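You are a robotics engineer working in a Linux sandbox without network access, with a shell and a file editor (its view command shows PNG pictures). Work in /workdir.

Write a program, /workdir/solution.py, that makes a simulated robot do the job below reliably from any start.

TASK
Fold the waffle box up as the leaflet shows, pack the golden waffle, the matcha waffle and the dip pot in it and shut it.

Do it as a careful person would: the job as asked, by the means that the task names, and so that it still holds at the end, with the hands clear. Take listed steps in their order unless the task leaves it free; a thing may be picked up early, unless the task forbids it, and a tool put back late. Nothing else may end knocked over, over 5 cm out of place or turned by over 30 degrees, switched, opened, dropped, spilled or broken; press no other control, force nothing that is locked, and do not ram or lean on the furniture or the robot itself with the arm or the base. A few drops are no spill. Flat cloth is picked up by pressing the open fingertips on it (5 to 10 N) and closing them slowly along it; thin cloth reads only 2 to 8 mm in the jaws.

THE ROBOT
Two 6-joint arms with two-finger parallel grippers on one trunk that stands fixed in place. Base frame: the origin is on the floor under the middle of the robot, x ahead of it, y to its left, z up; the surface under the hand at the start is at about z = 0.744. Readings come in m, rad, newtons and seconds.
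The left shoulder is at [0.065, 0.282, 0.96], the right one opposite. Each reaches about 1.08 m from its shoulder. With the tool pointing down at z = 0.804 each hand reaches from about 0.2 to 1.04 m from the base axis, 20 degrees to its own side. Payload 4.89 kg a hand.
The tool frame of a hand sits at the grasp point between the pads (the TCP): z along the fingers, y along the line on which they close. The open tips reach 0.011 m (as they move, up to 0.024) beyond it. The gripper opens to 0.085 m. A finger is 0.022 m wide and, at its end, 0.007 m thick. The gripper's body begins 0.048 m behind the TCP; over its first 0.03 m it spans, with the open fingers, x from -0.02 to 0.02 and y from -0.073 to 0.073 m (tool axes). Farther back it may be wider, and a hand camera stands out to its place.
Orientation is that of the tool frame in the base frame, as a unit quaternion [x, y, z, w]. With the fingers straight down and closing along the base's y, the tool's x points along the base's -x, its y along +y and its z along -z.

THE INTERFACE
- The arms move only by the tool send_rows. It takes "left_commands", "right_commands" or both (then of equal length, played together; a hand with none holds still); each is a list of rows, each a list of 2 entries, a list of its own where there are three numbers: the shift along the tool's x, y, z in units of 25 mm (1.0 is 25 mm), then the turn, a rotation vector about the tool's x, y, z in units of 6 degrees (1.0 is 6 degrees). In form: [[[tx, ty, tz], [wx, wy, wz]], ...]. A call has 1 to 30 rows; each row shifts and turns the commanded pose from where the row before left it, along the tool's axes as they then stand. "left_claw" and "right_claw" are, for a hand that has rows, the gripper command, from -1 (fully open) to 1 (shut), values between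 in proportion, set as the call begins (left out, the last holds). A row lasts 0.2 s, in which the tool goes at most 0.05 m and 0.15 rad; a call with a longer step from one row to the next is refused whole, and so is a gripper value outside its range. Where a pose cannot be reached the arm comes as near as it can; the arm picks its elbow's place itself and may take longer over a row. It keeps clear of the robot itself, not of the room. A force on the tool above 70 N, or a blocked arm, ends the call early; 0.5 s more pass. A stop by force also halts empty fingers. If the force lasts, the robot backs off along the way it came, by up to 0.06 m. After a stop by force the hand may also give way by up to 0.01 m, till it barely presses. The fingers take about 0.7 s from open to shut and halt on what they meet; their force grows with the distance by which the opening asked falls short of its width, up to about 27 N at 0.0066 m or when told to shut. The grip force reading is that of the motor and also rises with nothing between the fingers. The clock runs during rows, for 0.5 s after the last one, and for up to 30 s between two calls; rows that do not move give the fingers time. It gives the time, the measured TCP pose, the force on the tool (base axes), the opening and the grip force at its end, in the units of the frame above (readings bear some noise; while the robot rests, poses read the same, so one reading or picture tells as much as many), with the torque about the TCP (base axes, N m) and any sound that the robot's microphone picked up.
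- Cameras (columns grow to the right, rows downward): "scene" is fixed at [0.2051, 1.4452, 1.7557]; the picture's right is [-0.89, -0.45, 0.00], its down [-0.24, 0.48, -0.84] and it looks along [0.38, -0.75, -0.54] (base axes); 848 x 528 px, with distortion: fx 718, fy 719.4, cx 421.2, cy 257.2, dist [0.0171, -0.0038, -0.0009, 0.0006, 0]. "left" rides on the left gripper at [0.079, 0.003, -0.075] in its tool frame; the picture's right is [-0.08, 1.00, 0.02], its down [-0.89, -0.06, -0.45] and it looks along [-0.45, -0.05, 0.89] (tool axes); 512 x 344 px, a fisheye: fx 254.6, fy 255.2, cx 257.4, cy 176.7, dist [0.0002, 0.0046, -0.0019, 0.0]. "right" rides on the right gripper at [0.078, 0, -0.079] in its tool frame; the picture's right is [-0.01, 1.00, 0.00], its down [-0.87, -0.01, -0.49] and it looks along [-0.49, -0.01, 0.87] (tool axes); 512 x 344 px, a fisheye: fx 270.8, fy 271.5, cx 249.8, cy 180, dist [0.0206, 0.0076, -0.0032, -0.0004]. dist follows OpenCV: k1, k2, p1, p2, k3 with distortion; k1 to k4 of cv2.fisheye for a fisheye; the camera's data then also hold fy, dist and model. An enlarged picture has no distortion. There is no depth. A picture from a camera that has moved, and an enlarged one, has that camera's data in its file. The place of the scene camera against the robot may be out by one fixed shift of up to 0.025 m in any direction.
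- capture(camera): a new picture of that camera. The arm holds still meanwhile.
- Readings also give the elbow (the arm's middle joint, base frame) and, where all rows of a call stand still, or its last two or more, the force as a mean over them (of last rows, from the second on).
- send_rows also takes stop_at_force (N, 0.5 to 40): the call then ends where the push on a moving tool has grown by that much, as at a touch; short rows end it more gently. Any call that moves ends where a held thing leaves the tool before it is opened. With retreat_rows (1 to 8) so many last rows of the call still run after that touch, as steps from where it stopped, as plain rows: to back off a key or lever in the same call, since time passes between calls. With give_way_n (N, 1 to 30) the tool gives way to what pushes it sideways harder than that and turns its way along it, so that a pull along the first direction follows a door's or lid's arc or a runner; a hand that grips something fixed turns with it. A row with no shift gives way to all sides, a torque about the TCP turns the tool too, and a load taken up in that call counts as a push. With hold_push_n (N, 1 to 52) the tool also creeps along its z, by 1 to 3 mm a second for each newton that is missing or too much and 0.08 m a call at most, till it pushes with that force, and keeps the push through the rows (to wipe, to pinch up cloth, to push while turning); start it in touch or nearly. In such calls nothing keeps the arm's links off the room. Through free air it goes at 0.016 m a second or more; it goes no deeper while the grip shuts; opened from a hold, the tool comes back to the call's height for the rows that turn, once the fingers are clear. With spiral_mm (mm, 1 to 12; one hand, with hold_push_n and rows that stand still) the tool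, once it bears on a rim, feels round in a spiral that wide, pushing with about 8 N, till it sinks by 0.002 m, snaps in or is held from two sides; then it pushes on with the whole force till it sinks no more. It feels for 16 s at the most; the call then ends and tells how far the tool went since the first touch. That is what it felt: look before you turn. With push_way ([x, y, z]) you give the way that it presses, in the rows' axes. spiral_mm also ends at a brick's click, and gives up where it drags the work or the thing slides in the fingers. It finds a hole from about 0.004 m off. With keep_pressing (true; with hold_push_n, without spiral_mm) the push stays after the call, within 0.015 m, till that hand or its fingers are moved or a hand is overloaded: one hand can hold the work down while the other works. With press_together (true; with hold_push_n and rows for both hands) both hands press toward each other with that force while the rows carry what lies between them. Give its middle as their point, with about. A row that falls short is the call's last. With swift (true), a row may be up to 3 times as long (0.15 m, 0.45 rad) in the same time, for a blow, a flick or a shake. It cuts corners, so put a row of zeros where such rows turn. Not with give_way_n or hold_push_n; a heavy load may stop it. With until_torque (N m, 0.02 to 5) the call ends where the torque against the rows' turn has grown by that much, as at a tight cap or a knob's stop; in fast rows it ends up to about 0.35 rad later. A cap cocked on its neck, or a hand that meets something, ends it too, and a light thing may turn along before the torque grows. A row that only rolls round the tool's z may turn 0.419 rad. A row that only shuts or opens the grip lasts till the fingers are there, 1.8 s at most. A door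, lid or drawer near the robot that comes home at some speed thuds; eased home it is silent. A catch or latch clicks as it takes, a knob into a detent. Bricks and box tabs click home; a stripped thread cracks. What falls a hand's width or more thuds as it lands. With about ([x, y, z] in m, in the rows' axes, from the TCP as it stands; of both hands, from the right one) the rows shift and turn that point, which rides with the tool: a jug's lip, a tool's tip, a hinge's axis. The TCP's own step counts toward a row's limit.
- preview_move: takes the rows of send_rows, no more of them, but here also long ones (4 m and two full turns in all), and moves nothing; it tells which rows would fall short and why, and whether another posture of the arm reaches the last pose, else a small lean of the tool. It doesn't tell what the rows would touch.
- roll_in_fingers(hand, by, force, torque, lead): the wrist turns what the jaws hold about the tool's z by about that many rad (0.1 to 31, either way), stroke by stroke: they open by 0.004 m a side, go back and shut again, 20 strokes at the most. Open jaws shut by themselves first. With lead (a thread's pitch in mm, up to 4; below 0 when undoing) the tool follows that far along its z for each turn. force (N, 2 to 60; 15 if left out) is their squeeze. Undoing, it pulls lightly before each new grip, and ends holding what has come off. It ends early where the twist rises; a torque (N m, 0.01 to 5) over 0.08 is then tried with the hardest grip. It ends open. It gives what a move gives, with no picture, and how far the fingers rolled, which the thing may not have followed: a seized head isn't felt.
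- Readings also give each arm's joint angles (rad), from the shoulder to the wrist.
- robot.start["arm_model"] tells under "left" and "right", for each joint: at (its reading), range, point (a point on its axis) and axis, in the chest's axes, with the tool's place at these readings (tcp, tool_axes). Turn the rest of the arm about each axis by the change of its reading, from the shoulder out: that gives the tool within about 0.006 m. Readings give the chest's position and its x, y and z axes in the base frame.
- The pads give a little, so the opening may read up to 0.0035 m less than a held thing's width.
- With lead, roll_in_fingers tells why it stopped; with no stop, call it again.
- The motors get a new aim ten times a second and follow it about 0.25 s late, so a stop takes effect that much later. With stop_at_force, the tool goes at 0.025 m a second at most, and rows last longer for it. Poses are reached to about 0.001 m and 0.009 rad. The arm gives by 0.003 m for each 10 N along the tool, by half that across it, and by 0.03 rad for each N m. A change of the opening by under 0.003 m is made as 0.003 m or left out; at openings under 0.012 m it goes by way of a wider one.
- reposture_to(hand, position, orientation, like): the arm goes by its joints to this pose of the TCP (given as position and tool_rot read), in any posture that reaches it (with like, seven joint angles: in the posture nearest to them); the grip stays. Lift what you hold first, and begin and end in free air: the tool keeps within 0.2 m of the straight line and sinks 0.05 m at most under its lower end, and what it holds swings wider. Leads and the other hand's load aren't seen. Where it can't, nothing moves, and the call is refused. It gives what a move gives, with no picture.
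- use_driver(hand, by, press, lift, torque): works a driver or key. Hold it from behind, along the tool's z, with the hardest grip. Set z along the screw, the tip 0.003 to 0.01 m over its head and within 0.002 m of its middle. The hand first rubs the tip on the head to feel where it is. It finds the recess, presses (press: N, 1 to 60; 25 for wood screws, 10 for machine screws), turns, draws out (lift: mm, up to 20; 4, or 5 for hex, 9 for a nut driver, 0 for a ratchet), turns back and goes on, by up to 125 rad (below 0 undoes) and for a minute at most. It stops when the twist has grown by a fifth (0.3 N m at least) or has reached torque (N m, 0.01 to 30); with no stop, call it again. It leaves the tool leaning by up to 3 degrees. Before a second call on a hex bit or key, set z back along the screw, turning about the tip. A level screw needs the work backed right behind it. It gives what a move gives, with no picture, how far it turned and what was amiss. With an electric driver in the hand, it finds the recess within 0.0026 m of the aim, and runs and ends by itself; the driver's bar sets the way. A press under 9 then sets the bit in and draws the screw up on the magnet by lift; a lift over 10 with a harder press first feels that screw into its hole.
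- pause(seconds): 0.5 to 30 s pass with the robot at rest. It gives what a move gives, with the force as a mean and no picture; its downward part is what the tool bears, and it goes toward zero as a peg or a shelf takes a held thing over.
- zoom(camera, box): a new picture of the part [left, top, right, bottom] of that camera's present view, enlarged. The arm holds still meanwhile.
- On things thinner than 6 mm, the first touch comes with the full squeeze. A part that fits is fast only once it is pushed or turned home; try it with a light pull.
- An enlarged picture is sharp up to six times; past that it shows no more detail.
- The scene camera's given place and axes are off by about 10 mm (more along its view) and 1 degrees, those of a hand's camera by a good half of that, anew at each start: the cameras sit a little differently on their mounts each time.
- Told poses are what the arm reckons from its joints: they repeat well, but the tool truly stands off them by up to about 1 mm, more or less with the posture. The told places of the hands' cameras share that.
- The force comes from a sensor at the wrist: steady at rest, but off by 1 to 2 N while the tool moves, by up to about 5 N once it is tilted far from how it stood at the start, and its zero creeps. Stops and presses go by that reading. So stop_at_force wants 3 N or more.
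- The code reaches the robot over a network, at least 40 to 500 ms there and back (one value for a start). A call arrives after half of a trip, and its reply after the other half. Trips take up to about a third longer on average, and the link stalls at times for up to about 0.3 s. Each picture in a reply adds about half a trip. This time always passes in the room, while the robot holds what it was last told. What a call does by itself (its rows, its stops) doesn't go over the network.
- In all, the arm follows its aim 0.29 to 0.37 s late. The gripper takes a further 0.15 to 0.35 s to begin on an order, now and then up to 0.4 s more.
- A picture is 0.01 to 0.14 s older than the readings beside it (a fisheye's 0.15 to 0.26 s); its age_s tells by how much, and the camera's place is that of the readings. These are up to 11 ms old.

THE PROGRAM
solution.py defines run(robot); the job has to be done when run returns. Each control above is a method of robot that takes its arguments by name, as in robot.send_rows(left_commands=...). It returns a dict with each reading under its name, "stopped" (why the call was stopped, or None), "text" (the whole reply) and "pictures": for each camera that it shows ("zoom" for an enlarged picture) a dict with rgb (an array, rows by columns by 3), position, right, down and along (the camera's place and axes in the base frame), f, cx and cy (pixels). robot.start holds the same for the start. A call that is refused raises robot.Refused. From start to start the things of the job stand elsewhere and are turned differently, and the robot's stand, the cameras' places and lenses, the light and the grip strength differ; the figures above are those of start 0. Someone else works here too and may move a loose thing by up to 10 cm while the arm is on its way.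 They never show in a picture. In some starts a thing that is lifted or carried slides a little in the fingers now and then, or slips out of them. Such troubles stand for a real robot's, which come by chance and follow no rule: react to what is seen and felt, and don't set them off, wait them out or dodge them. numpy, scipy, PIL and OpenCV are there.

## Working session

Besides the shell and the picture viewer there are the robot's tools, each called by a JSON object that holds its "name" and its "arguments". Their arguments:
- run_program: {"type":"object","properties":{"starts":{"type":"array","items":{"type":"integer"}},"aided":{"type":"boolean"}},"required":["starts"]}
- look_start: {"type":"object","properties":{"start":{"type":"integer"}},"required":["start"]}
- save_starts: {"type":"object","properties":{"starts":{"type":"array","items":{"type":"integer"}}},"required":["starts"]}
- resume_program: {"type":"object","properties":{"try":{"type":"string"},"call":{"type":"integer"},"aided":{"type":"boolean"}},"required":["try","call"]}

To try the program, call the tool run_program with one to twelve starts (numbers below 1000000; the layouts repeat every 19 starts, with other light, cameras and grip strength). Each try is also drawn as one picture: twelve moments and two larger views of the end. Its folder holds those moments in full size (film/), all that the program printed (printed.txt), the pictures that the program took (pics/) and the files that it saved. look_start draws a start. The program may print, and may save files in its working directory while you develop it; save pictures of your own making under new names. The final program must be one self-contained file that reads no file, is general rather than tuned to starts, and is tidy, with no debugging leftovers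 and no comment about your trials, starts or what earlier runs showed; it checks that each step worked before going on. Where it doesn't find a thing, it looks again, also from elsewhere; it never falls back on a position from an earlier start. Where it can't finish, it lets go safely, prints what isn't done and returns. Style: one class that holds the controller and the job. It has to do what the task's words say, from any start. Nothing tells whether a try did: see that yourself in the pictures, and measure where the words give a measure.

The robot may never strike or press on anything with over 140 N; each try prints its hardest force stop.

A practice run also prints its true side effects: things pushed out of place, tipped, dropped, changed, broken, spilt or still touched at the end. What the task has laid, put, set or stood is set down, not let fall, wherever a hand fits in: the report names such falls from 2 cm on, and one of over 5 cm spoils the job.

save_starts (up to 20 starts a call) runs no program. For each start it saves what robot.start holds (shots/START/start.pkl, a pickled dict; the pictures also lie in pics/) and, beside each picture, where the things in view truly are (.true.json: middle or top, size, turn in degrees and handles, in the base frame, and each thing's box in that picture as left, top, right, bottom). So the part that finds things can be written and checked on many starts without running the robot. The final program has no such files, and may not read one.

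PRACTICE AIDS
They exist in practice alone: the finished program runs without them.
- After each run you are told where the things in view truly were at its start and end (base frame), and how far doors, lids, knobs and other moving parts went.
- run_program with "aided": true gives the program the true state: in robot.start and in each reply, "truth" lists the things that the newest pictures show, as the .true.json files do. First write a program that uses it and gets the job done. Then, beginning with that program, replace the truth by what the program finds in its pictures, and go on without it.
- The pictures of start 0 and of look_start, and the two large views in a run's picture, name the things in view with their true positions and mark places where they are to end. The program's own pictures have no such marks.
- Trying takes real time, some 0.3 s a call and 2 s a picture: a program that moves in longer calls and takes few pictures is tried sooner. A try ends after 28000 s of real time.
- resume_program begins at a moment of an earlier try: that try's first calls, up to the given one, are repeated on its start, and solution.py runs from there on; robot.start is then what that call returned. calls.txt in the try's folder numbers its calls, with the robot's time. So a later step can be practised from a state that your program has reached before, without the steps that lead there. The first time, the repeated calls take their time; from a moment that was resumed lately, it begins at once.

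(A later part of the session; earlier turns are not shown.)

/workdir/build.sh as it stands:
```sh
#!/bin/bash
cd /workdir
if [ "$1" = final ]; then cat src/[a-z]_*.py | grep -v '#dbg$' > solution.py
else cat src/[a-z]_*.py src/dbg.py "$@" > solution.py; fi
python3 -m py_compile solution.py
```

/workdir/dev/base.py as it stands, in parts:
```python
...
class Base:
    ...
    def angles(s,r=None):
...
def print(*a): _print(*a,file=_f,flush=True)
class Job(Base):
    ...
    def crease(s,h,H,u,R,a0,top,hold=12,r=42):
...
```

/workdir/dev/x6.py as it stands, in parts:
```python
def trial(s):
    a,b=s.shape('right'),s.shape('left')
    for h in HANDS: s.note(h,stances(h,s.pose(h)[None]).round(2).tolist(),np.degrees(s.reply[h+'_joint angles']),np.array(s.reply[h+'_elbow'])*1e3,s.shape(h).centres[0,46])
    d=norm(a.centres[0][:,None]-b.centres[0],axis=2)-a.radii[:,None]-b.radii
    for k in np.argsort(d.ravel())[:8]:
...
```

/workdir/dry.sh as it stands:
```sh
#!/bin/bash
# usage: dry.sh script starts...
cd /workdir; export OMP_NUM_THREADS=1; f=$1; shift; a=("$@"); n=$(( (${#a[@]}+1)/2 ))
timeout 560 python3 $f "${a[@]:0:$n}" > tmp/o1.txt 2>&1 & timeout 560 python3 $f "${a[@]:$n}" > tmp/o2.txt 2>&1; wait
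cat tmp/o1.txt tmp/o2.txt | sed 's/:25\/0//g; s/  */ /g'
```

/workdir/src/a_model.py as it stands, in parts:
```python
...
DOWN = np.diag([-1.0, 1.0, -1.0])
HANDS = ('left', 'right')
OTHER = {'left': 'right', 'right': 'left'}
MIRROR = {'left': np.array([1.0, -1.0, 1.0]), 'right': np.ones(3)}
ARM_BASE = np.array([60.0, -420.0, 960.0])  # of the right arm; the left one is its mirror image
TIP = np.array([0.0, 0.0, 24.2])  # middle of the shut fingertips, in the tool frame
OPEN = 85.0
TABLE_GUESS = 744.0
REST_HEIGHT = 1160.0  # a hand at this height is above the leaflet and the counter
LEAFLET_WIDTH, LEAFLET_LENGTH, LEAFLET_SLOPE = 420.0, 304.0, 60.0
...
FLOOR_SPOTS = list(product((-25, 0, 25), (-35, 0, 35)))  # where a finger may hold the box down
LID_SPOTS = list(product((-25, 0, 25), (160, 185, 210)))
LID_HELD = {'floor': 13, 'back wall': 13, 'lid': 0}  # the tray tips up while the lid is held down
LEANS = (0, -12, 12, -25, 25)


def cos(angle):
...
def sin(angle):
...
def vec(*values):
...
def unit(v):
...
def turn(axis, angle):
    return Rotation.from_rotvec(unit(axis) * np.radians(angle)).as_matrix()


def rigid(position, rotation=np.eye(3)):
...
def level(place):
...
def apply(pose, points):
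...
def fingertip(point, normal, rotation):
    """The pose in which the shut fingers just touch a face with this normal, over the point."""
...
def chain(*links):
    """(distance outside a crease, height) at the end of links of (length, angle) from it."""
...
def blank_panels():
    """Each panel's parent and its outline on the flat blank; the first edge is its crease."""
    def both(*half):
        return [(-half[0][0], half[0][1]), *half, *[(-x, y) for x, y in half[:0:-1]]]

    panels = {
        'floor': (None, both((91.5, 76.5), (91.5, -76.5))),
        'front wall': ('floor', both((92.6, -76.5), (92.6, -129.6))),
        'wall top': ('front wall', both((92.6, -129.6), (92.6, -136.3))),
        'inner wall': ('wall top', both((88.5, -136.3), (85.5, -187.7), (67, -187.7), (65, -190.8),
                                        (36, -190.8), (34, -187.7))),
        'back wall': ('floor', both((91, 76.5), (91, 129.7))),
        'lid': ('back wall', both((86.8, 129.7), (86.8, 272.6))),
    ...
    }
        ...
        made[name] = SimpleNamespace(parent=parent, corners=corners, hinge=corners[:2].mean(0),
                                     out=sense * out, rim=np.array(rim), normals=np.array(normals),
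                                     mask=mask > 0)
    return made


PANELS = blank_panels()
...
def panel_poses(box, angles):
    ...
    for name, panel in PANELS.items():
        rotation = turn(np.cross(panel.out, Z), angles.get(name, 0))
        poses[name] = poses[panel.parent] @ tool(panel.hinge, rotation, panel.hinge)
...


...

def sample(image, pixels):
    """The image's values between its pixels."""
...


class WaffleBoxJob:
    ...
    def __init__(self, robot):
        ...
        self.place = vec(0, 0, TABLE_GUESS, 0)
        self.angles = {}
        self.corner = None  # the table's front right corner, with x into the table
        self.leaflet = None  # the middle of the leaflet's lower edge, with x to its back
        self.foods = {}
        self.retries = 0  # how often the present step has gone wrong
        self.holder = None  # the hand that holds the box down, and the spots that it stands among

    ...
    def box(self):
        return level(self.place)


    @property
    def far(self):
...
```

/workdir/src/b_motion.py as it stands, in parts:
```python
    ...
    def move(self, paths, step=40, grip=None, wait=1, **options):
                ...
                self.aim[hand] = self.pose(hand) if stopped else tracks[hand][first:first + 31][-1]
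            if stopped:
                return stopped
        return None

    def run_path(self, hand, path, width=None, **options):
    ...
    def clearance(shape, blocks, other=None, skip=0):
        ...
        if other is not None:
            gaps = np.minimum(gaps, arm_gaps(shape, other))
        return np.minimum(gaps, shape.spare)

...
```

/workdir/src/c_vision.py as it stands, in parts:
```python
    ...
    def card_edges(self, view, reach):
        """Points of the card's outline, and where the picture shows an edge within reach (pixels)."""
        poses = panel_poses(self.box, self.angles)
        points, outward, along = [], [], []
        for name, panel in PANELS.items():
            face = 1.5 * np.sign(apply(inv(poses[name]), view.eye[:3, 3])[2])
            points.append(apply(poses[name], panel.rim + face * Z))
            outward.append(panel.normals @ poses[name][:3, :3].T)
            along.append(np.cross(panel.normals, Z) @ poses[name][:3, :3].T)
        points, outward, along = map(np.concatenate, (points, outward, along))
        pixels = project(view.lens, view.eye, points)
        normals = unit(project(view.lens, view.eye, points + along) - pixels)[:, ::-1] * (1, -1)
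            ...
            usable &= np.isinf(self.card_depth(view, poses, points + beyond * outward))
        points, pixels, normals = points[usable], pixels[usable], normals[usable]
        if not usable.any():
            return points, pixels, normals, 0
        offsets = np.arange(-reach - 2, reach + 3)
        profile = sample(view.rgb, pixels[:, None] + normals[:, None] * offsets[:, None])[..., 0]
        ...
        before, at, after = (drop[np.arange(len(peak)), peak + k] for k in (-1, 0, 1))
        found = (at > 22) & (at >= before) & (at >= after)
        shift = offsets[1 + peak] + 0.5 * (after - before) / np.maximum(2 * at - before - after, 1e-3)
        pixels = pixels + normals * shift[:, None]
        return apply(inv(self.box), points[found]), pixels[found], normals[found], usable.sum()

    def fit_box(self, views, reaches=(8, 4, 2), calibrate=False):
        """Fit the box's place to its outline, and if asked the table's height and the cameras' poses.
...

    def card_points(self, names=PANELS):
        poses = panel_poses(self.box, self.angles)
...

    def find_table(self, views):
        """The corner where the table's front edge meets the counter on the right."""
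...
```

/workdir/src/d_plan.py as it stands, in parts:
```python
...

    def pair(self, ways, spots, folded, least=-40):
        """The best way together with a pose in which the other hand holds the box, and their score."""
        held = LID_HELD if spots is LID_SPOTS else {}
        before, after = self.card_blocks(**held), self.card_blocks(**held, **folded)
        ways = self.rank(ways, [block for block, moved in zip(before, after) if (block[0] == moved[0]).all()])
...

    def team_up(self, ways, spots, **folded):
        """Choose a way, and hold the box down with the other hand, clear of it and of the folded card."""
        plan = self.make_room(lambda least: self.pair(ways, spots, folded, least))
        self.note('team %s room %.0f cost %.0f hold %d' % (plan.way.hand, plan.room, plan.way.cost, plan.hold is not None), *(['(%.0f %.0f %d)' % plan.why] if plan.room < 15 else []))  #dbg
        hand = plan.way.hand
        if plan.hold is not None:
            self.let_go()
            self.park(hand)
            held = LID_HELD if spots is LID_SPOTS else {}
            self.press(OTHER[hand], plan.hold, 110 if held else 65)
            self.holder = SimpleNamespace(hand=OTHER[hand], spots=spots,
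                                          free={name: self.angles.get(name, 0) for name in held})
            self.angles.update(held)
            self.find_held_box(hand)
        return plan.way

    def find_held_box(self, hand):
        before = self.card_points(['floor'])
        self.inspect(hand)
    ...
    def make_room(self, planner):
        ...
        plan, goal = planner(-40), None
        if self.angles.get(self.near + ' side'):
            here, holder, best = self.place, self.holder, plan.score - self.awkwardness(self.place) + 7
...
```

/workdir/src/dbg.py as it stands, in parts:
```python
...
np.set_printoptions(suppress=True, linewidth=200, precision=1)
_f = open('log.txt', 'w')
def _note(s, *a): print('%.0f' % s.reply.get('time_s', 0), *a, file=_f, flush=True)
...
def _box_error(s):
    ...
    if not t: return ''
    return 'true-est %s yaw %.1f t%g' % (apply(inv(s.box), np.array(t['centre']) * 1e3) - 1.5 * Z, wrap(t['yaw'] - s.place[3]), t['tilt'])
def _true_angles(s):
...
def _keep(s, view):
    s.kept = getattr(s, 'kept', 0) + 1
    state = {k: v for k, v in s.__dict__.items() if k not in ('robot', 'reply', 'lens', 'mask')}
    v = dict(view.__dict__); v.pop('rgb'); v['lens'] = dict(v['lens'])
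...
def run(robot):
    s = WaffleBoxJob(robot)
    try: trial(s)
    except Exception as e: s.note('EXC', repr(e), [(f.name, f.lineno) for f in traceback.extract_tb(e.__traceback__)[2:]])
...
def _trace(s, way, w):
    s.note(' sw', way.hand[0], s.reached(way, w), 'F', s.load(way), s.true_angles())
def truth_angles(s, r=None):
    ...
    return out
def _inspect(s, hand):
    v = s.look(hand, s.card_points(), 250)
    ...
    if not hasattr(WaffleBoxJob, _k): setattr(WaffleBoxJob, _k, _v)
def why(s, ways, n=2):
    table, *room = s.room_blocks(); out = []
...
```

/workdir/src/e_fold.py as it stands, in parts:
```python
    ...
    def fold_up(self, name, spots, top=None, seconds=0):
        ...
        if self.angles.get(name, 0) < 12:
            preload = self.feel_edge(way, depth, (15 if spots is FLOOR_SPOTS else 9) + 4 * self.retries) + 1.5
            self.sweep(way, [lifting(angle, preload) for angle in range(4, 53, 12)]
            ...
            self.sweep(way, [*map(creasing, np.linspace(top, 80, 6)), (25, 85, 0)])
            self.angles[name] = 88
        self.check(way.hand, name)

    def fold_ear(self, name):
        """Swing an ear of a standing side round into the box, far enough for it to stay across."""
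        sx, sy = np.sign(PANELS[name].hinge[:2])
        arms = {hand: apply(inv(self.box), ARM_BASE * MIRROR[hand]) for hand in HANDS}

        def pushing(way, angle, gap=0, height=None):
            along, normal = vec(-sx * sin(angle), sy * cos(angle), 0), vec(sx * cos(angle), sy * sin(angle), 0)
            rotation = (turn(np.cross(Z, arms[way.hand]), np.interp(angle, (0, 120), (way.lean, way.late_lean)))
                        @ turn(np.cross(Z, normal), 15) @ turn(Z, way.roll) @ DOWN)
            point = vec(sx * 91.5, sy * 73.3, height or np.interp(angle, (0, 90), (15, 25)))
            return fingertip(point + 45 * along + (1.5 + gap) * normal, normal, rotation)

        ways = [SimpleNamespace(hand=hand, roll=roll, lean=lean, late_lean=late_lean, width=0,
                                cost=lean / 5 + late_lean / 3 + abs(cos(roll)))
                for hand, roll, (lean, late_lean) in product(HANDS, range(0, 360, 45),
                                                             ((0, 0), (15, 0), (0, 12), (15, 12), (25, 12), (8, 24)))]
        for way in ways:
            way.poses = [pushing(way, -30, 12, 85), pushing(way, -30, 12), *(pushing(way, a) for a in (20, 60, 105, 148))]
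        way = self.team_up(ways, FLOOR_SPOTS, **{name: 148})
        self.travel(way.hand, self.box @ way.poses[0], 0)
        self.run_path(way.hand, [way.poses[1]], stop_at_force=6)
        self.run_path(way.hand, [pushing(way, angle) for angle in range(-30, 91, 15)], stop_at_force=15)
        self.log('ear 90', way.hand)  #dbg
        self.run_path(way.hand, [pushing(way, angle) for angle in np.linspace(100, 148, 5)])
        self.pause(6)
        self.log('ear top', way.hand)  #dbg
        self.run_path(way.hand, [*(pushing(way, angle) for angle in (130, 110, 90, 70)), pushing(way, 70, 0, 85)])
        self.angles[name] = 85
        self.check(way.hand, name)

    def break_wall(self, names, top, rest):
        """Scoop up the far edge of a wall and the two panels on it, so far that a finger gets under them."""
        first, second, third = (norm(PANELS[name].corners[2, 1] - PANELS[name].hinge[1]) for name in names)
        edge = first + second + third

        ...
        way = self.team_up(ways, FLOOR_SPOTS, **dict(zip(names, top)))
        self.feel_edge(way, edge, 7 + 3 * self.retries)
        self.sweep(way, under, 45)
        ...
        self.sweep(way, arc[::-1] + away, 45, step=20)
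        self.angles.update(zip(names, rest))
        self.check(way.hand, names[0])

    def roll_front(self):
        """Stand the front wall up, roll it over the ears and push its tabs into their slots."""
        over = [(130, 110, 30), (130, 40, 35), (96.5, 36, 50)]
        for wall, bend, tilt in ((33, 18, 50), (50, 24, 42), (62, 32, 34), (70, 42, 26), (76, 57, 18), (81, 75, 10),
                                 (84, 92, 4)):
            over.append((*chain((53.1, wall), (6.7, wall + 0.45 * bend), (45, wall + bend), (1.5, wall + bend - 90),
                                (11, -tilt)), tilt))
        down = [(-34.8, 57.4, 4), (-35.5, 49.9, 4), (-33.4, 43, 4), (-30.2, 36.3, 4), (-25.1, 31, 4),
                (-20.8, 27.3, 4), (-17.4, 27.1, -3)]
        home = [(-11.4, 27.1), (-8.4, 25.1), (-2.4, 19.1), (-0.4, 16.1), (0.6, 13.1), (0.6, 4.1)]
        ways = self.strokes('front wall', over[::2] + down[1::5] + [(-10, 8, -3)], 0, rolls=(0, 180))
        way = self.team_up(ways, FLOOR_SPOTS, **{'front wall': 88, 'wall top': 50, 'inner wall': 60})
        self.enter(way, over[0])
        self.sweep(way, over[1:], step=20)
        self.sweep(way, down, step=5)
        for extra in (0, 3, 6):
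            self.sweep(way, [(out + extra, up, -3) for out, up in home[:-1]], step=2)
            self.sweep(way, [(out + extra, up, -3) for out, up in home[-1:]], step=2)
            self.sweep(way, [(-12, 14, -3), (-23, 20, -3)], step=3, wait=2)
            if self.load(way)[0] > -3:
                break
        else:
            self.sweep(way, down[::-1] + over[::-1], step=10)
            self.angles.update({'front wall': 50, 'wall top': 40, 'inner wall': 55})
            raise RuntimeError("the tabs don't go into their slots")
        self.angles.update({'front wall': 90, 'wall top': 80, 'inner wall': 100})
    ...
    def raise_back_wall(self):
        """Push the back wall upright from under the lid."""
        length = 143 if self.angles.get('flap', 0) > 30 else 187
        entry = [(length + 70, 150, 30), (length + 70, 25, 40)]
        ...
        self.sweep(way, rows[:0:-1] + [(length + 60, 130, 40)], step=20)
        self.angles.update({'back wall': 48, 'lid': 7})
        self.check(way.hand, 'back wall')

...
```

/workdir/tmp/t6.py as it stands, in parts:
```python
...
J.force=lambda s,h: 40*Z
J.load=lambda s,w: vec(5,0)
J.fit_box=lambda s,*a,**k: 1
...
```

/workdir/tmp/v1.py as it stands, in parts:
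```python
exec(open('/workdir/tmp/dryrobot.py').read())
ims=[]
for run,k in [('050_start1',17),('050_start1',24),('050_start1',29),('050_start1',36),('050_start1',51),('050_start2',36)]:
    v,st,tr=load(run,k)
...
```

View /workdir/tmp/m0.png

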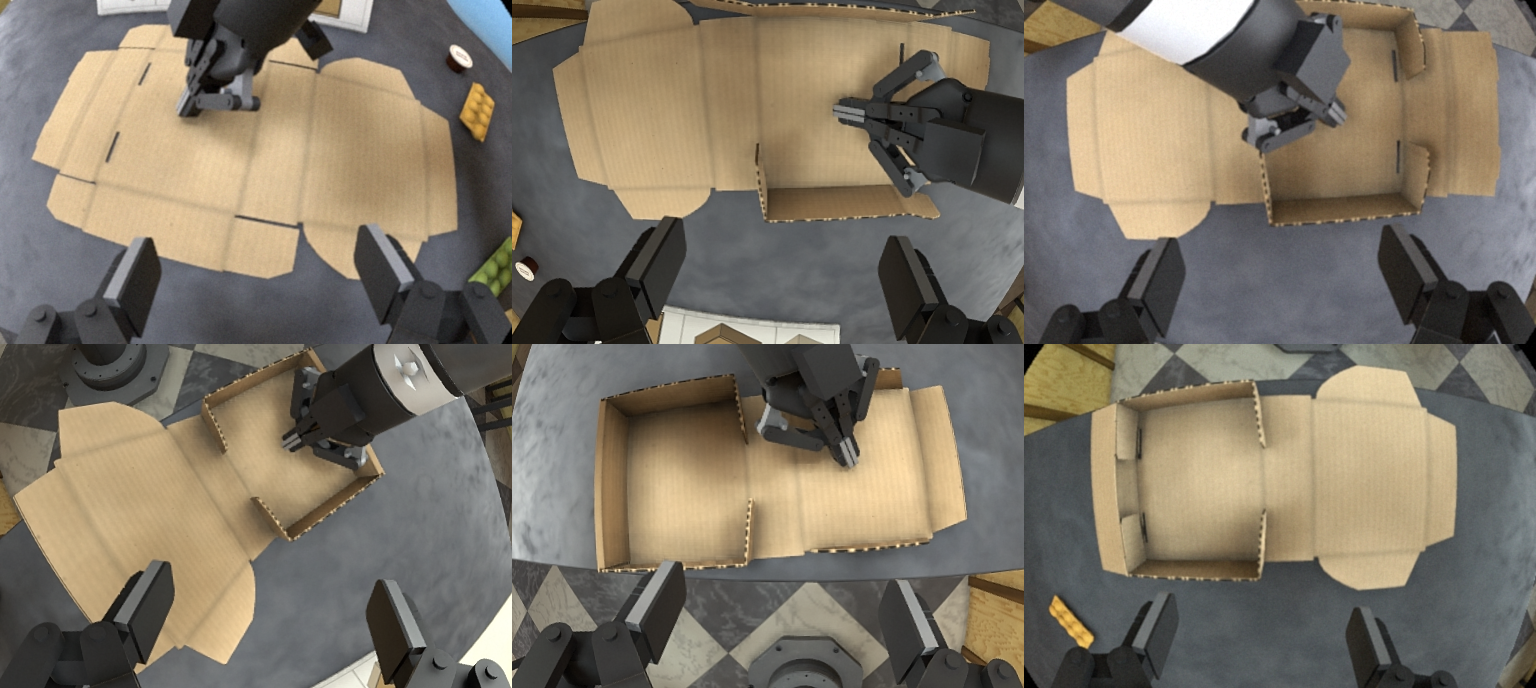

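```bash
cd /workdir && python3 - <<'E'
import re
p='src/a_model.py'; s=open(p).read()
s=s.replace("""    return Rotation.from_rotvec(unit(axis) * np.radians(angle)).as_matrix()
""","""    return cv2.Rodrigues(axis * (np.radians(angle) / norm(axis)))[0]
""")
s=s.replace("""                                     out=sense * out, rim=np.array(rim), normals=np.array(normals),
                                     mask=mask > 0)""","""                                     out=sense * out, axis=sense * np.cross(out, Z), rim=np.array(rim),
                                     normals=np.array(normals), mask=mask > 0)""")
s=s.replace("turn(np.cross(panel.out, Z), angles.get(name, 0))","turn(panel.axis, angles.get(name, 0))")
s=s.replace("""        return level(self.place)


""","""        return level(self.place)

""")
s=s.replace("        self.angles = {}\n","        self.angles = dict.fromkeys(PANELS, 0)\n")
open(p,'w').write(s)
p='src/c_vision.py'; s=open(p).read()
s=s.replace("""        points, outward, along = [], [], []
        for name, panel in PANELS.items():
            face = 1.5 * np.sign(apply(inv(poses[name]), view.eye[:3, 3])[2])
            points.append(apply(poses[name], panel.rim + face * Z))
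            outward.append(panel.normals @ poses[name][:3, :3].T)
            along.append(np.cross(panel.normals, Z) @ poses[name][:3, :3].T)
        points, outward, along = map(np.concatenate, (points, outward, along))
""","""        rims = [panel.rim + 1.5 * Z * np.sign(apply(inv(poses[name]), view.eye[:3, 3])[2])
                for name, panel in PANELS.items()]

        def outline(poses, shifts=[0] * len(rims)):
            return np.concatenate([apply(pose, rim + shift) for pose, rim, shift in zip(poses.values(), rims, shifts)])

        points = outline(poses)
        outward = outline(poses, [panel.normals for panel in PANELS.values()]) - points
        along = outline(poses, [np.cross(panel.normals, Z) for panel in PANELS.values()]) - points
""")
s=s.replace("""        points, pixels, normals = points[usable], pixels[usable], normals[usable]
        if not usable.any():
            return points, pixels, normals, 0
""","")
s=s.replace("found = (at > 22) & (at >= before) & (at >= after)","found = usable & (at > 22) & (at >= before) & (at >= after)")
s=s.replace("""        return apply(inv(self.box), points[found]), pixels[found], normals[found], usable.sum()
""","""        return usable.sum(), lambda poses: ((project(view.lens, view.eye, outline(poses)[found]) - pixels[found])
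                                            * normals[found]).sum(1)
""")
s=s.replace('''        """Points of the card's outline, and where the picture shows an edge within reach (pixels)."""''',
'''        """Look for edges within reach (pixels) of the card's outline.

        Returns how many of its points are in sight, and a function that tells by how much
        given poses of the panels miss the edges found.
        """''')
a=s.index("    def fit_box("); b=s.index("    def card_points(")
s=s[:a]+'''    def fit_box(self, views, names=(), reaches=(6, 3, 2), calibrate=False):
        """Fit the box's place and these fold angles to its outline; if asked, its height and the cameras too.

        Returns the share of the outline that lies where it should.
        """
        free = [0, 1, 2, 3] if calibrate else [0, 1, 3]
        cameras = HANDS if calibrate else ()
        expected = vec(*(self.angles[name] for name in names))

        def misses(values):
            self.place[free], bends, trims = np.split(values, [len(free), len(free) + len(names)])
            self.angles.update(zip(names, expected + bends))
            for camera, trim in zip(cameras, trims.reshape(-1, 6)):
                self.trim[camera] = rigid(trim[:3], Rotation.from_rotvec(trim[3:] / 500).as_matrix())
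            for view in views:
                view.eye = view.told @ self.trim[view.camera]
            poses = panel_poses(self.box, self.angles)
            return np.concatenate([trims / 8, bends / 8] + [edge(poses) for edge in edges])

        values = np.r_[self.place[free], np.zeros(len(names) + 6 * len(cameras))]
        for reach in reaches:
            counts, edges = zip(*(self.card_edges(view, reach) for view in views))
            if len(misses(values)) < len(values) + 25:
                return 0
            values = least_squares(misses, values, loss='cauchy', f_scale=reach / 4, max_nfev=25).x
        share = (abs(misses(values)[len(values) - len(free):]) < 1.3).sum() / sum(counts)
        self.note('fit_box share %.2f n %d' % (share, sum(counts)), self.place, self.box_error(), self.angle_error(names))  #dbg
        return share

    def card_cues(self, view):
        """The view without distortion: where it is card-coloured (up to 1) or not (-1), and dark cut edges."""
        rays = np.dstack([*np.meshgrid(*(np.arange(-half, half) for half in FLAT_MIDDLE)),
                          np.full(2 * FLAT_MIDDLE[::-1], FLAT_FOCUS)]) @ view.eye[:3, :3].T
        points = view.eye[:3, 3] + rays * (view.eye[2, 3] - self.place[2]) / np.maximum(-rays[..., 2:], 20)
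        seen = cv2.resize(np.float32(self.in_sight(view, points[2::4, 2::4])), points.shape[1::-1]) > 0.9
        red, _, blue = np.moveaxis(np.log(sample(view.rgb, project(view.lens, view.eye, points)) + 8), 2, 0)
        warmth = cv2.GaussianBlur(red - blue, (0, 0), 0.8)
        warmth -= np.percentile(warmth[seen], 20)
        card = np.clip(np.minimum(warmth - 0.27, 0.85 - warmth) / 0.08, -1, 1)
        dark = cv2.morphologyEx(red, cv2.MORPH_BLACKHAT, np.ones((7, 7)))
        return card * seen, np.clip(cv2.GaussianBlur(dark, (0, 0), 1.5) * 8 - 0.6, 0, 1) * seen

    def match_box(self, views, names):
        """Search for the place and the angles of these folds at which the box covers what looks like card."""
        cues = [(inv(view.eye), *self.card_cues(view)) for view in views]
        expected = np.r_[self.place, [self.angles[name] for name in names]]

        def likeness(values):
            poses = panel_poses(level(values[:4]), {**self.angles, **dict(zip(names, values[4:]))})
            total = -2 * np.minimum(abs(values - expected), 20).sum()
            total += 30 * min(0, min(apply(poses[name], PANELS[name].corners)[:, 2].min() for name in PANELS) - values[2])
            for inward, card, dark in cues:
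                covered = np.zeros(card.shape, np.uint8)
                for name, panel in PANELS.items():
                    pose = inward @ poses[name]
                    cv2.fillPoly(covered, [np.int32(16 * flat_pixels(apply(pose, panel.corners)))], 1, shift=4)
                    if name in names:
                        rim = apply(pose, panel.rim)
                        facing = np.maximum(-(unit(rim) @ pose[:3, :3] * panel.normals).sum(1), 0)
                        total += 20 * facing @ sample(dark, flat_pixels(rim))
                total += cv2.mean(card, covered)[0] * cv2.countNonZero(covered)
            return total

        units = np.eye(len(expected))
        shifts, bends = [units[0], units[1], units[3] / 4], dict(zip(names, units[4:]))
        pairs = [bends[PANELS[name].parent] - share * bends[name]
                 for name in names if PANELS[name].parent in names for share in (1, 1.5)]
        values, best = expected, likeness(expected)
        for size, moves in ((40, shifts), (16, shifts), (None, bends.values()),
                            *((size, [*shifts, *bends.values(), *pairs]) for size in (8, 4, 2))):
            for _ in range(4 if size else 1):
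                before = best
                for move in moves:
                    for trial in values + np.outer((-size, size) if size else np.arange(-15, 120, 7) - values @ move, move):
                        score = likeness(trial)
                        if score > best:
                            values, best = trial, score
                if best == before:
                    break
        self.place = values[:4].copy()
        self.angles.update(zip(names, values[4:]))

'''+s[b:]
open(p,'w').write(s)
p='src/a_model.py'; s=open(p).read()
s=s.replace("LEANS = (0, -12, 12, -25, 25)\n","LEANS = (0, -12, 12, -25, 25)\nFLAT_FOCUS, FLAT_MIDDLE = 200, np.array([300, 200])  # pixels, of a hand's view without distortion\n")
s=s.replace('''def sample(image, pixels):''','''def flat_pixels(points):
    """Pixels without distortion of points in a camera's frame."""
    return FLAT_FOCUS * points[:, :2] / np.maximum(points[:, 2:], 10) + FLAT_MIDDLE


def sample(image, pixels):''')
open(p,'w').write(s)
s=open('src/dbg.py').read()
s=s.replace("def _inspect(s, hand):","""def _angle_error(s, names):
    a = truth_angles(s)
    return ' '.join('%s %.0f/%s' % (''.join(w[0] for w in n.split()).upper(), s.angles[n], '%.0f' % a[n] if n in a else '?') for n in names)
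WaffleBoxJob.angle_error = _angle_error
def _inspect(s, hand):""")
open('src/dbg.py','w').write(s)
E
./build.sh dev/x5.py
cat > tmp/v2.py <<'E'
exec(open('/workdir/tmp/dryrobot.py').read())
FW=['front wall','wall top','inner wall']; BW=['back wall','lid','flap']
C1={18:['right side'],22:['left side'],24:['left back ear'],25:['right back ear'],27:['left front ear'],28:['right front ear'],29:FW,30:FW,32:BW,35:BW,36:BW,37:BW,39:BW+['right wing'],41:BW+['right wing'],43:BW+['right wing'],45:['right wing'],46:['left wing'],47:BW+['left wing'],49:['left wing'],51:['flap']}
C2={18:['left side'],22:['right side'],24:['right back ear'],26:['left back ear'],28:['right front ear'],32:['left front ear'],33:FW,35:FW,36:FW,38:FW,39:FW,41:FW}
run,C=(('050_start1',C1),('050_start2',C2))[int(sys.argv[1])]
rng=np.random.default_rng(0)
for k,names in C.items():
    out=[]
    for mode in (0,1):
        s,v=restore(run,k); s.note=lambda *a:0
        own=dict(s.angles); s.angles={**dict.fromkeys(PANELS,0),**own,'floor':0,**truth_angles(s)}
        for n in names: s.angles[n]=own.get(n,0) if mode==0 else 0
        if mode: s.place=s.place+np.r_[rng.uniform(-70,70,2),0,rng.uniform(-15,15)]
        t=time.time(); s.match_box([v],names); sh=s.fit_box([v],names)
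        e=s.box_error().replace('true-est','').replace(' t0','')
        out.append('%.2f %s %s %.1fs'%(sh,e,s.angle_error(names),time.time()-t))
    print(k,' || '.join(out))
E
./dry.sh tmp/v2.py 0 1
```

```text
18 0.86 [-0.4 -1.1 -0.8] yaw 0.2 RS 83/87 0.2s || 0.85 [-0.3 -1.1 -0.8] yaw 0.2 RS 83/87 0.1s
22 0.72 [ 0.5 0.6 -0.8] yaw -0.3 LS 84/86 0.1s || 0.69 [ 0.5 0.6 -0.8] yaw -0.3 LS 85/86 0.1s
24 0.75 [ 0.6 -0.4 -0.8] yaw -0.2 LBE 85/84 0.1s || 0.73 [ 0.6 -0.4 -0.8] yaw -0.2 LBE 102/84 0.1s
25 0.76 [ 0.5 -1.4 -0.8] yaw 0.6 RBE 83/82 0.1s || 0.76 [ 0.5 -1.4 -0.8] yaw 0.5 RBE 84/82 0.1s
27 0.62 [ 0.1 -0.3 -0.8] yaw 0.5 LFE 82/84 0.1s || 0.62 [ 0.1 -0.3 -0.8] yaw 0.5 LFE 83/84 0.1s
28 0.57 [ 0.2 0.1 -0.8] yaw 0.5 RFE 77/85 0.1s || 0.60 [ 0.2 0. -0.8] yaw 0.5 RFE 83/85 0.1s
29 0.70 [ 0.6 0.4 -0.8] yaw 0.6 FW 27/32 WT 24/3 IW -4/11 0.3s || 0.72 [ 0.4 0.2 -0.8] yaw 0.5 FW 28/32 WT 24/3 IW -3/11 0.3s
30 0.89 [ 0.4 -0.3 -0.8] yaw 0.1 FW 87/90 WT 78/95 IW 100/84 0.2s || 0.79 [ 0.3 -0.3 -0.8] yaw 0.1 FW 98/90 WT 24/95 IW -7/84 0.2s
32 0.83 [ 0.5 0.5 -0.8] yaw 0.4 BW 0/0 L 1/-0 F 5/? 0.2s || 0.81 [ 0.7 -0.1 -0.8] yaw 0.5 BW 1/0 L -1/-0 F 5/? 0.2s
35 0.77 [ 1.7 0.3 -0.8] yaw 0.8 BW 25/25 L 1/-0 F 10/? 0.2s || 0.40 [ 0.7 -22.9 -0.8] yaw 0.5 BW 45/25 L -30/-0 F 62/? 0.3s
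36 0.85 [ 1.2 -1.7 -0.8] yaw 0.2 BW 37/34 L 12/? F 8/10 0.2s || 0.20 [ -3.2 -27.7 -0.8] yaw 9.6 BW 33/34 L -38/? F 38/10 0.3s
37 0.76 [ 1.6 -0.1 -0.8] yaw 0.4 BW 1/2 L 6/4 F 5/? 0.3s || 0.78 [ 1.6 -0.2 -0.8] yaw 0.4 BW 1/2 L 6/4 F 6/? 0.2s
39 0.76 [ 1.5 0.4 -0.8] yaw 0.8 BW 2/2 L 6/4 F 9/9 RW 21/5 0.3s || 0.75 [ 1.3 0.5 -0.8] yaw 0.7 BW 2/2 L 6/4 F 9/9 RW 21/5 0.3s
41 0.92 [ 0.3 0.5 -0.8] yaw -0.4 BW 4/3 L 3/4 F 8/? RW 7/? 0.3s || 0.92 [ 0.3 0.5 -0.8] yaw -0.4 BW 4/3 L 4/4 F 8/? RW 7/? 0.3s
43 0.90 [-0.1 0.2 -0.8] yaw -0.2 BW 4/4 L 5/4 F 8/? RW 8/? 0.3s || 0.89 [-0.1 0.2 -0.8] yaw -0.2 BW 4/4 L 5/4 F 8/? RW 8/? 0.4s
45 0.40 [3.1 8.2 8.2] yaw 1.4 t6 RW 97/94 0.1s || 0.46 [2.9 8.4 8.2] yaw 1.3 t6 RW 97/94 0.1s
46 0.43 [-1. 7.1 8.2] yaw -1.3 t6 LW 75/6 0.1s || 0.41 [-0.8 7.1 8.2] yaw -1.3 t6 LW 79/6 0.1s
47 0.71 [ 1.2 0.7 -0.8] yaw 0.9 BW 5/4 L 7/5 F 1/9 LW 2/6 0.3s || 0.69 [ 1.2 0.7 -0.8] yaw 0.8 BW 5/4 L 7/5 F 2/9 LW 3/6 0.3s
49 0.40 [ 0.3 11.8 9.2] yaw -0.1 t6 LW 93/90 0.2s || 0.43 [ 0.3 12.7 9.2] yaw -0.2 t6 LW 93/90 0.1s
51 0.43 [ 1.4 13.4 10.2] yaw 0.6 t7 F 1/60 0.1s || 0.43 [ 1.4 13.4 10.2] yaw 0.6 t7 F 1/60 0.1s
18 0.84 [ 0.1 -0.9 0.2] yaw 0.2 LS 84/87 0.2s || 0.84 [ 0.1 -0.9 0.2] yaw 0.2 LS 84/87 0.1s
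22 0.78 [-0.9 0. 0.2] yaw 0.4 RS 83/86 0.1s || 0.77 [-0.9 0. 0.2] yaw 0.4 RS 83/86 0.1s
24 0.75 [-1.2 -1.1 0.2] yaw 0.3 RBE 85/85 0.1s || 0.74 [-1.2 -1.1 0.2] yaw 0.3 RBE 86/85 0.1s
26 0.66 [-1. -0.5 0.2] yaw 0.3 LBE 87/84 0.1s || 0.67 [-1. -0.5 0.2] yaw 0.3 LBE 87/84 0.1s
28 0.70 [-1.4 -0.8 0.2] yaw 0.4 RFE 82/85 0.1s || 0.72 [-1.5 -0.8 0.2] yaw 0.5 RFE 73/85 0.1s
32 0.75 [-0.2 1.1 0.2] yaw 0.4 LFE 87/86 0.1s || 0.73 [-0.2 1. 0.2] yaw 0.4 LFE 59/86 0.1s
33 0.68 [-0.1 0.6 0.2] yaw 0.4 FW 36/34 WT 3/3 IW 6/6 0.2s || 0.68 [-0.1 0.6 0.2] yaw 0.4 FW 36/34 WT 1/3 IW 8/6 0.3s
35 0.85 [-0. -0.6 0.2] yaw 0.4 FW 51/52 WT 18/36 IW 89/72 0.2s || 0.00 [ -1.4 -28.3 0.2] yaw -0.0 FW 66/52 WT 30/36 IW 3/72 0.2s
36 0.80 [-1.3 -0.4 0.2] yaw 0.3 FW 46/52 WT 32/36 IW 78/72 0.2s || 0.65 [-1.4 -0.4 0.2] yaw 0.3 FW 99/52 WT 23/36 IW -129/72 0.3s
38 0.82 [-0.2 -0.1 0.2] yaw 0.4 FW 35/38 WT 14/38 IW 97/71 0.2s || 0.58 [ 0.6 -0.2 0.2] yaw 0.6 FW 109/38 WT -8/38 IW -9/71 0.2s
39 0.77 [-1.3 -1. 0.2] yaw 0.3 FW 37/38 WT 15/? IW 95/71 0.2s || 0.61 [-1.4 -1.1 0.2] yaw 0.4 FW 100/38 WT 24/? IW -12/71 0.2s
41 0.79 [-1.1 -0.9 0.2] yaw 0.4 FW 34/? WT -22/? IW 127/71 0.2s || 0.62 [-0.9 -0.9 0.2] yaw 0.5 FW 108/? WT -8/? IW -6/71 0.2s
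```

```bash
cd /workdir && python3 - <<'E'
def sub(p,*pairs):
    s=open(p).read()
    for a,b in pairs:
        assert s.count(a)==1,(p,a,s.count(a))
        s=s.replace(a,b)
    open(p,'w').write(s)
open('tmp/sub.py','w').write('''def sub(p,*pairs):
    p='/workdir/'+p; s=open(p).read()
    for a,b in pairs:
        assert s.count(a)==1,(p,a,s.count(a))
        s=s.replace(a,b)
    open(p,'w').write(s)
def method(p,name,text):
    import re
    p='/workdir/'+p; s=open(p).read()
    m=re.search(r'(    @\\w+\\n)?    def %s\\(.*?(?=\\n    (def |@|# ---)|\\Z)'%name,s,re.S)
    open(p,'w').write(s[:m.start()]+(text.strip('\\n')+'\\n' if text else '')+s[m.end()+(0 if text else 1):])
''')
exec(open('tmp/sub.py').read())
sub('src/a_model.py',
("LID_HELD = {'floor': 13, 'back wall': 13, 'lid': 0}  # the tray tips up while the lid is held down\n",""),
("'back wall': ('floor', both","'back wall': (None, both"),
('''the first edge is its crease."""''','''the first edge is its crease.

    The floor and the back wall both take their angles from the table, about the crease between them.
    """'''))
sub('src/b_motion.py',
("""            if stopped:
                return stopped
        return None
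""","""            if stopped and 'left the tool' in stopped and not self.carried:
                done = first + np.argmin([norm(pose - self.aim[hand]) for pose in track[first:first + 31]])
                return self.move({hand: track[done:] for hand, track in tracks.items()}, step, None, 0, **options)
            if stopped:
                return stopped
        return None
"""),
("gaps = np.minimum(gaps, arm_gaps(shape, other))","gaps = np.minimum(gaps, 0.6 * arm_gaps(shape, other))"))
sub('src/a_model.py',("        self.foods = {}\n","        self.foods = {}\n        self.carried = None  # the food that a hand holds\n"))
sub('src/c_vision.py',("""    def find_table(""",'''    def inspect(self, hand, *names):
        """See where the box is and how it is folded, at these creases and those that stand free."""
        points = self.card_points([*PANELS, *names * 4])
        for group in (('floor',), ('front wall', 'inner wall'), ('back wall', 'lid')):
            names += group * bool(4 < self.angles[group[0]] < 80)
        names, views, expected = [name for name in PANELS if name in names], [], dict(self.angles)
        for distance in (250, 280, 430, 250):
            views = views[-1:] + [self.look(hand, points, distance, views)]
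            self.angles.update(expected)
            self.match_box(views, names)
            if self.fit_box(views, names) < 0.5:
                points = self.card_points()
            elif len(views) > 1 or all(abs(self.angles[name] - expected[name]) < 13 for name in names):
                return
        raise RuntimeError("the box can't be made out")

    def check(self, hand, name, least, *names):
        """Make sure by sight that a panel is folded at least so far."""
        self.inspect(hand, name, *names)
        self.note('CHECK', name, self.true_angles())  #dbg
        if self.angles[name] < least:
            raise RuntimeError(f'the {name} is not folded')

    def find_table('''))
sub('src/d_plan.py',
("""        held = LID_HELD if spots is LID_SPOTS else {}
        before,""","""        held = self.held_angles(spots)
        before,"""),
('''    def pair(self''','''    def held_angles(self, spots):
        """The angles that change when the box is held down at these spots: held by its lid, the tray tips up."""
        tipped = max(self.angles['floor'], self.angles['back wall'] - 4)
        return {'floor': tipped, 'back wall': 0, 'lid': 0} if spots is LID_SPOTS else {}

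    def pair(self'''),
("self.angles.get(self.near + ' side')","self.angles[self.near + ' side'] > 70"))
method('src/d_plan.py','team_up','''
    def team_up(self, ways, spots, **folded):
        """Choose a way, and hold the box down with the other hand, clear of it and of the folded card."""
        plan = self.make_room(lambda least: self.pair(ways, spots, folded, least))
        self.note('team %s room %.0f cost %.0f hold %d' % (plan.way.hand, plan.room, plan.way.cost, plan.hold is not None), *(['(%.0f %.0f %d)' % plan.why] if plan.room < 15 else []))  #dbg
        hand = plan.way.hand
        if plan.hold is None:
            self.bear_down(OTHER[hand], HOLD_FORCE)
        else:
            self.let_go()
            self.park(hand)
            held = self.held_angles(spots)
            self.press(OTHER[hand], plan.hold, vec(0, -35, 125) if held else 65 * Z, HOLD_FORCE)
            self.holder = SimpleNamespace(hand=OTHER[hand], spots=spots, free={name: self.angles[name] for name in held})
            self.angles.update(held)
            self.find_held_box(hand)
        return plan.way
''')
method('src/d_plan.py','press','''
    def press(self, hand, pose, offset, force):
        """Come down from an offset on card that the shut fingers touch in this pose, and push on it."""
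        self.travel(hand, self.box @ rigid(offset) @ pose, 0)
        self.run_path(hand, [rigid(8 * unit(offset)) @ pose], stop_at_force=7)
        outward = unit((self.aim[hand][:3, 3] - ARM_BASE * MIRROR[hand]) * (1, 1, 0)) @ self.box[:3, :3]
        self.run_path(hand, [pose, rigid(-force / 2.4 * (Z + 0.18 * outward)) @ pose], step=4)
        self.bear_down(hand, force)

    def bear_down(self, hand, force):
        """Bring a hand's push to this force, straight down."""
        for _ in range(3):
            excess = self.force(hand) - force * Z
            if norm(excess) > 3 and excess[2] > -0.8 * force:
                self.nudge(hand, excess * (0.3, 0.3, 0.4))
        self.log('press', hand)  #dbg
        if self.force(hand)[2] < force / 2:
            raise RuntimeError(f'the {hand} hand finds nothing to press on')
''')
sub('src/a_model.py',("OPEN = 85.0\n","OPEN = 85.0\nHOLD_FORCE = 50.0\n"))
s=open('src/e_fold.py').read().replace("self.angles.get(name, 0)","self.angles[name]").replace("self.angles.get('flap', 0)","self.angles['flap']"); open('src/e_fold.py','w').write(s)
sub('src/e_fold.py',
("(15 if spots is FLOOR_SPOTS else 9)","(15 if spots is FLOOR_SPOTS else 12)"),
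("""            self.angles[name] = 88
        self.check(way.hand, name)""","""            self.angles[name] = 88
        self.check(way.hand, name, 75 if top else 45)"""),
("""        self.angles.update(zip(names, rest))
        self.check(way.hand, names[0])""","""        self.angles.update(zip(names, rest))
        self.check(way.hand, names[0], 15)"""),
("7 + 3 * self.retries","11 + 3 * self.retries"),
("""        self.angles.update({'back wall': 48, 'lid': 7})
        self.check(way.hand, 'back wall')""","""        self.angles.update({'back wall': 35, 'lid': 12})
        self.check(way.hand, 'back wall', 25)"""))
method('src/e_fold.py','lay_lid','')
method('src/e_fold.py','fold_ear','''
    def fold_ear(self, name):
        """Swing an ear of a standing side round into the box, far enough for it to stay across."""
        sx, sy = np.sign(PANELS[name].hinge[:2])
        arms = {hand: apply(inv(self.box), ARM_BASE * MIRROR[hand]) for hand in HANDS}

        def pushing(way, angle, gap=0, height=15):
            along, normal = vec(-sx * sin(angle), sy * cos(angle), 0), vec(sx * cos(angle), sy * sin(angle), 0)
            rotation = (turn(np.cross(Z, arms[way.hand]), np.interp(angle, (0, 120), (way.lean, way.late_lean)))
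                        @ turn(np.cross(Z, normal), 15) @ turn(Z, way.roll) @ DOWN)
            return fingertip(vec(sx * 91.5, sy * 73.3, height) + 45 * along + (1.5 + gap) * normal, normal, rotation)

        def on_top(outward, height):
            return fingertip(vec(sx * (58 + outward), sy * 76, height), Z, pushing(way, 85)[:3, :3])

        ways = [SimpleNamespace(hand=hand, roll=roll, lean=lean, late_lean=late_lean, width=0,
                                cost=lean / 5 + late_lean / 3 + abs(cos(roll)))
                for hand, roll, (lean, late_lean) in product(HANDS, range(0, 360, 45),
                                                             ((0, 0), (15, 0), (0, 12), (15, 12), (25, 12), (8, 24)))]
        for way in ways:
            way.poses = [pushing(way, -30, 12, 85), pushing(way, -30, 12), *(pushing(way, a) for a in (20, 60, 105, 148))]
        way = self.team_up(ways, FLOOR_SPOTS, **{name: 148})
        self.travel(way.hand, self.box @ way.poses[0], 0)
        self.run_path(way.hand, [way.poses[1]], stop_at_force=6)
        self.run_path(way.hand, [pushing(way, angle) for angle in range(-30, 91, 15)], stop_at_force=15)
        self.log('ear 90', way.hand)  #dbg
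        self.run_path(way.hand, [pushing(way, angle) for angle in np.linspace(100, 148, 5)])
        self.pause(6)
        self.log('ear top', way.hand)  #dbg
        self.run_path(way.hand, [*(pushing(way, angle) for angle in range(130, 49, -20)), pushing(way, 50, 0, 75)])
        self.log('ear off', way.hand)  #dbg
        self.angles[name] = 85
        self.check(way.hand, name, 55)
''')
method('src/e_fold.py','roll_front','''
    def roll_front(self):
        """Stand the front wall up, roll it over the ears and push its tabs into their slots."""
        over = [(130, 110, 30), (130, 40, 35), (96.5, 36, 50)]
        for wall, bend, along, tilt in ((33, 18, 45, 50), (50, 24, 45, 42), (62, 32, 45, 34), (70, 42, 43, 26),
                                        (77, 57, 39, 18), (83, 75, 33, 10), (88, 90, 27, 4)):
            over.append((*chain((53.1, wall), (6.7, wall + 0.55 * bend), (along, wall + bend), (1.5, wall + bend - 90),
                                (11, -tilt)), tilt))
        down = [(-18, 58, 4), (-28, 50, 4), (-37, 38, 4), (-35, 28, 2), (-29, 21, 0), (-19, 21, -3)]
        home = [(-11, 21), (-2.5, 19), (-0.5, 16), (0.5, 13), (0.5, 4)]
        ways = self.strokes('front wall', over[::2] + down[2::3] + [(-10, 8, -3)], 0, rolls=(0, 180))
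        way = self.team_up(ways, FLOOR_SPOTS, **{'front wall': 88, 'wall top': 50, 'inner wall': 60})
        self.enter(way, over[0])
        self.sweep(way, over[1:], step=20)
        self.sweep(way, [(-16, 55, 4)], step=3)
        self.sweep(way, [(-17, 47, 4)], step=3)
        for row in down:
            self.sweep(way, [row], step=5)
        for extra in (0, 3, 6):
            for out, up in home:
                self.sweep(way, [(out + extra, up, -3)], step=2)
            self.sweep(way, [(-12, 14, -3), (-23, 20, -3)], step=3, wait=2)
            if self.load(way)[0] > -1.5:
                break
''')
s=open('src/dbg.py').read()
a=s.index("def _inspect(s, hand):"); b=s.index("def why(")
s=s[:a]+"WaffleBoxJob.trace = _trace\n"+s[b:]
s=s.replace("'F', s.load(way), s.true_angles())","'F', s.load(way), s.true_angles(), *(['H', s.force(s.holder.hand), s.box_error()[8:]] if VERBOSE and s.holder else []))")
s=s.replace("_f = open('log.txt', 'w')","_f = open('log.txt', 'w'); VERBOSE = False")
s=s.replace("state = {k: v for k, v in s.__dict__.items() if k not in ('robot', 'reply', 'lens', 'mask')}","state = {k: v for k, v in s.__dict__.items() if k not in ('robot', 'reply', 'lens', 'mask')}")
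s=s.replace("""    try: trial(s)""","""    if 'STATE_' in globals():
        import base64, zlib
        s.__dict__.update(pickle.loads(zlib.decompress(base64.b64decode(STATE_)))); s.angles = {**dict.fromkeys(PANELS, 0), **s.angles}; s.retries = 0; s.pause(0.5)
    try: trial(s)""")
open('src/dbg.py','w').write(s)
open('tmp/embed.py','w').write('''import sys,pickle,base64,zlib,glob,numpy as np
run,k=sys.argv[1],int(sys.argv[2])
ld=lambda k:pickle.load(open(f'/workdir/runs/{run}/view%03d.pkl'%k,'rb'))
st=ld(k)[1]
start=run.split('start')[1].split('_')[0]; st['lens']={}
for f in sorted(glob.glob(f'/workdir/runs/*_start{start}/view00[12].pkl')):
    v=pickle.load(open(f,'rb'))[0]; st['lens'][v['camera']]={**v['lens'],'rgb':np.zeros_like(v['lens']['rgb'])}
open('/workdir/tmp/state.py','w').write('STATE_=%r\\n'%base64.b64encode(zlib.compress(pickle.dumps(st))).decode())
caps=[l.split()[0] for l in open(f'/workdir/runs/{run}/calls.txt') if 'capture' in l]
n=len(glob.glob(f'/workdir/runs/{run}/view*.pkl'))
print('resume',run,'call',caps[len(caps)-n+k-1])
''')
open('resume.sh','w').write('''#!/bin/bash
# usage: resume.sh run view dev/file.py ; prints the call to resume from
cd /workdir; python3 tmp/embed.py $1 $2 && ./build.sh tmp/state.py "${@:3}"
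''')
open('dev/x6.py','w').write('''def trial(s):
    global VERBOSE; VERBOSE = True
    s.roll_front()
''')
E
chmod +x resume.sh; sed -i 's/vec(5,0)/vec(30,5)/' tmp/t6.py; ./resume.sh 050_start2 34 dev/x6.py
```

```text
resume 050_start2 call 251
```

{"name": "resume_program", "arguments": {"try": "050_start2", "call": 251, "aided": true}}

```text
start 2: the program ran to its end; ended at 868 s after 30 calls; force stops 0; side effects: waffle box is still touched; picture: runs/051_start2/film.png
truly, at the start (base frame, m): waffle box middle [0.812, 0.155, 0.75], turned 7.0 degrees; golden waffle middle [1.043, 0.084, 0.758], turned -103.0 degrees; waffle box inside top [0.812, 0.157, 0.751], turned 7.0 degrees; matcha waffle middle [0.925, -0.134, 0.758], turned -170.0 degrees; dip pot middle [1.045, -0.147, 0.76], turned 116.0 degrees; waffle box left back ear middle [0.683, 0.243, 0.75], turned to 0.0 degrees (shut 90.0, open 0.0); waffle box left lid wing middle [0.681, 0.346, 0.75], turned to 0.0 degrees (shut 90.0, open 0.0); waffle box left side middle [0.695, 0.141, 0.75], turned to -0.0 degrees (shut 90.0, open 0.0); waffle box back wall middle [0.8, 0.258, 0.75], turned to -0.0 degrees (shut 90.0, open 0.0); waffle box lid middle [0.788, 0.355, 0.75], turned to 0.0 degrees (shut 90.0, open 0.0); waffle box lid flap middle [0.777, 0.448, 0.75], turned to 0.0 degrees (shut 90.0, open 0.0); waffle box left front ear middle [0.707, 0.039, 0.75], turned to -0.0 degrees (shut 90.0, open 0.0); waffle box right lid wing middle [0.894, 0.371, 0.75], turned to 0.0 degrees (shut 90.0, open 0.0); waffle box right back ear middle [0.917, 0.271, 0.75], turned to 0.0 degrees (shut 90.0, open 0.0); waffle box front wall middle [0.824, 0.053, 0.75], turned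 to -0.0 degrees (shut 90.0, open 0.0); waffle box right side middle [0.929, 0.169, 0.75], turned to -0.0 degrees (shut 90.0, open 0.0)
truly, at the end (base frame, m): waffle box middle [0.729, 0.194, 0.75], turned 32.0 degrees; golden waffle middle [1.043, 0.084, 0.758], turned -103.0 degrees; waffle box inside top [0.728, 0.195, 0.751], turned 32.0 degrees; matcha waffle middle [0.925, -0.134, 0.758], turned -170.0 degrees; dip pot middle [1.045, -0.147, 0.76], turned 116.0 degrees; waffle box inner wall middle [0.765, 0.134, 0.778], turned to 96.4 degrees (shut 90.0, open 0.0); waffle box wall top middle [0.767, 0.131, 0.803], turned to 82.8 degrees (shut 90.0, open 0.0); waffle box front wall middle [0.769, 0.128, 0.777], turned to 89.5 degrees (shut 90.0, open 0.0); waffle box left front ear middle [0.714, 0.099, 0.777], turned to 89.6 degrees (shut 90.0, open 0.0); waffle box right back ear middle [0.742, 0.291, 0.777], turned to 84.7 degrees (shut 90.0, open 0.0); waffle box right side middle [0.807, 0.242, 0.777], turned to 89.1 degrees (shut 90.0, open 0.0); waffle box back wall middle [0.675, 0.282, 0.75], turned to 0.1 degrees (shut 90.0, open 0.0); waffle box left back ear middle [0.635, 0.226, 0.777], turned to 83.7 degrees (shut 90.0, open 0.0); waffle box left side middle [0.651, 0.146, 0.777], turned to 89.1 degrees (shut 90.0, open 0.0); waffle box lid middle [0.623, 0.365, 0.75], turned to -0.1 degrees (shut 90.0, open 0.0); waffle box right lid wing middle [0.713, 0.424, 0.75], turned to 0.0 degrees (shut 90.0, open 0.0)
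truly, parts that move: waffle box left back ear turns from 90 (shut) to 0 (open) degrees: 0 at the start, -35.6 to 142.8 on the way, 83.7 at the end; waffle box left lid wing turns from 90 (shut) to 0 (open) degrees: 0 at the start, 0 to 0 on the way, 0 at the end; waffle box left side turns from 90 (shut) to 0 (open) degrees: -0 at the start, -0 to 148.6 on the way, 89.1 at the end; waffle box back wall turns from 90 (shut) to 0 (open) degrees: -0 at the start, -0 to 0.1 on the way, 0.1 at the end; waffle box lid turns from 90 (shut) to 0 (open) degrees: 0 at the start, -0.1 to 0 on the way, -0.1 at the end; waffle box lid flap turns from 90 (shut) to 0 (open) degrees: 0 at the start, 0 to 0 on the way, 0 at the end; waffle box left front ear turns from 90 (shut) to 0 (open) degrees: -0 at the start, -35.6 to 144.6 on the way, 89.6 at the end; waffle box right lid wing turns from 90 (shut) to 0 (open) degrees: 0 at the start, 0 to 0 on the way, 0 at the end
```

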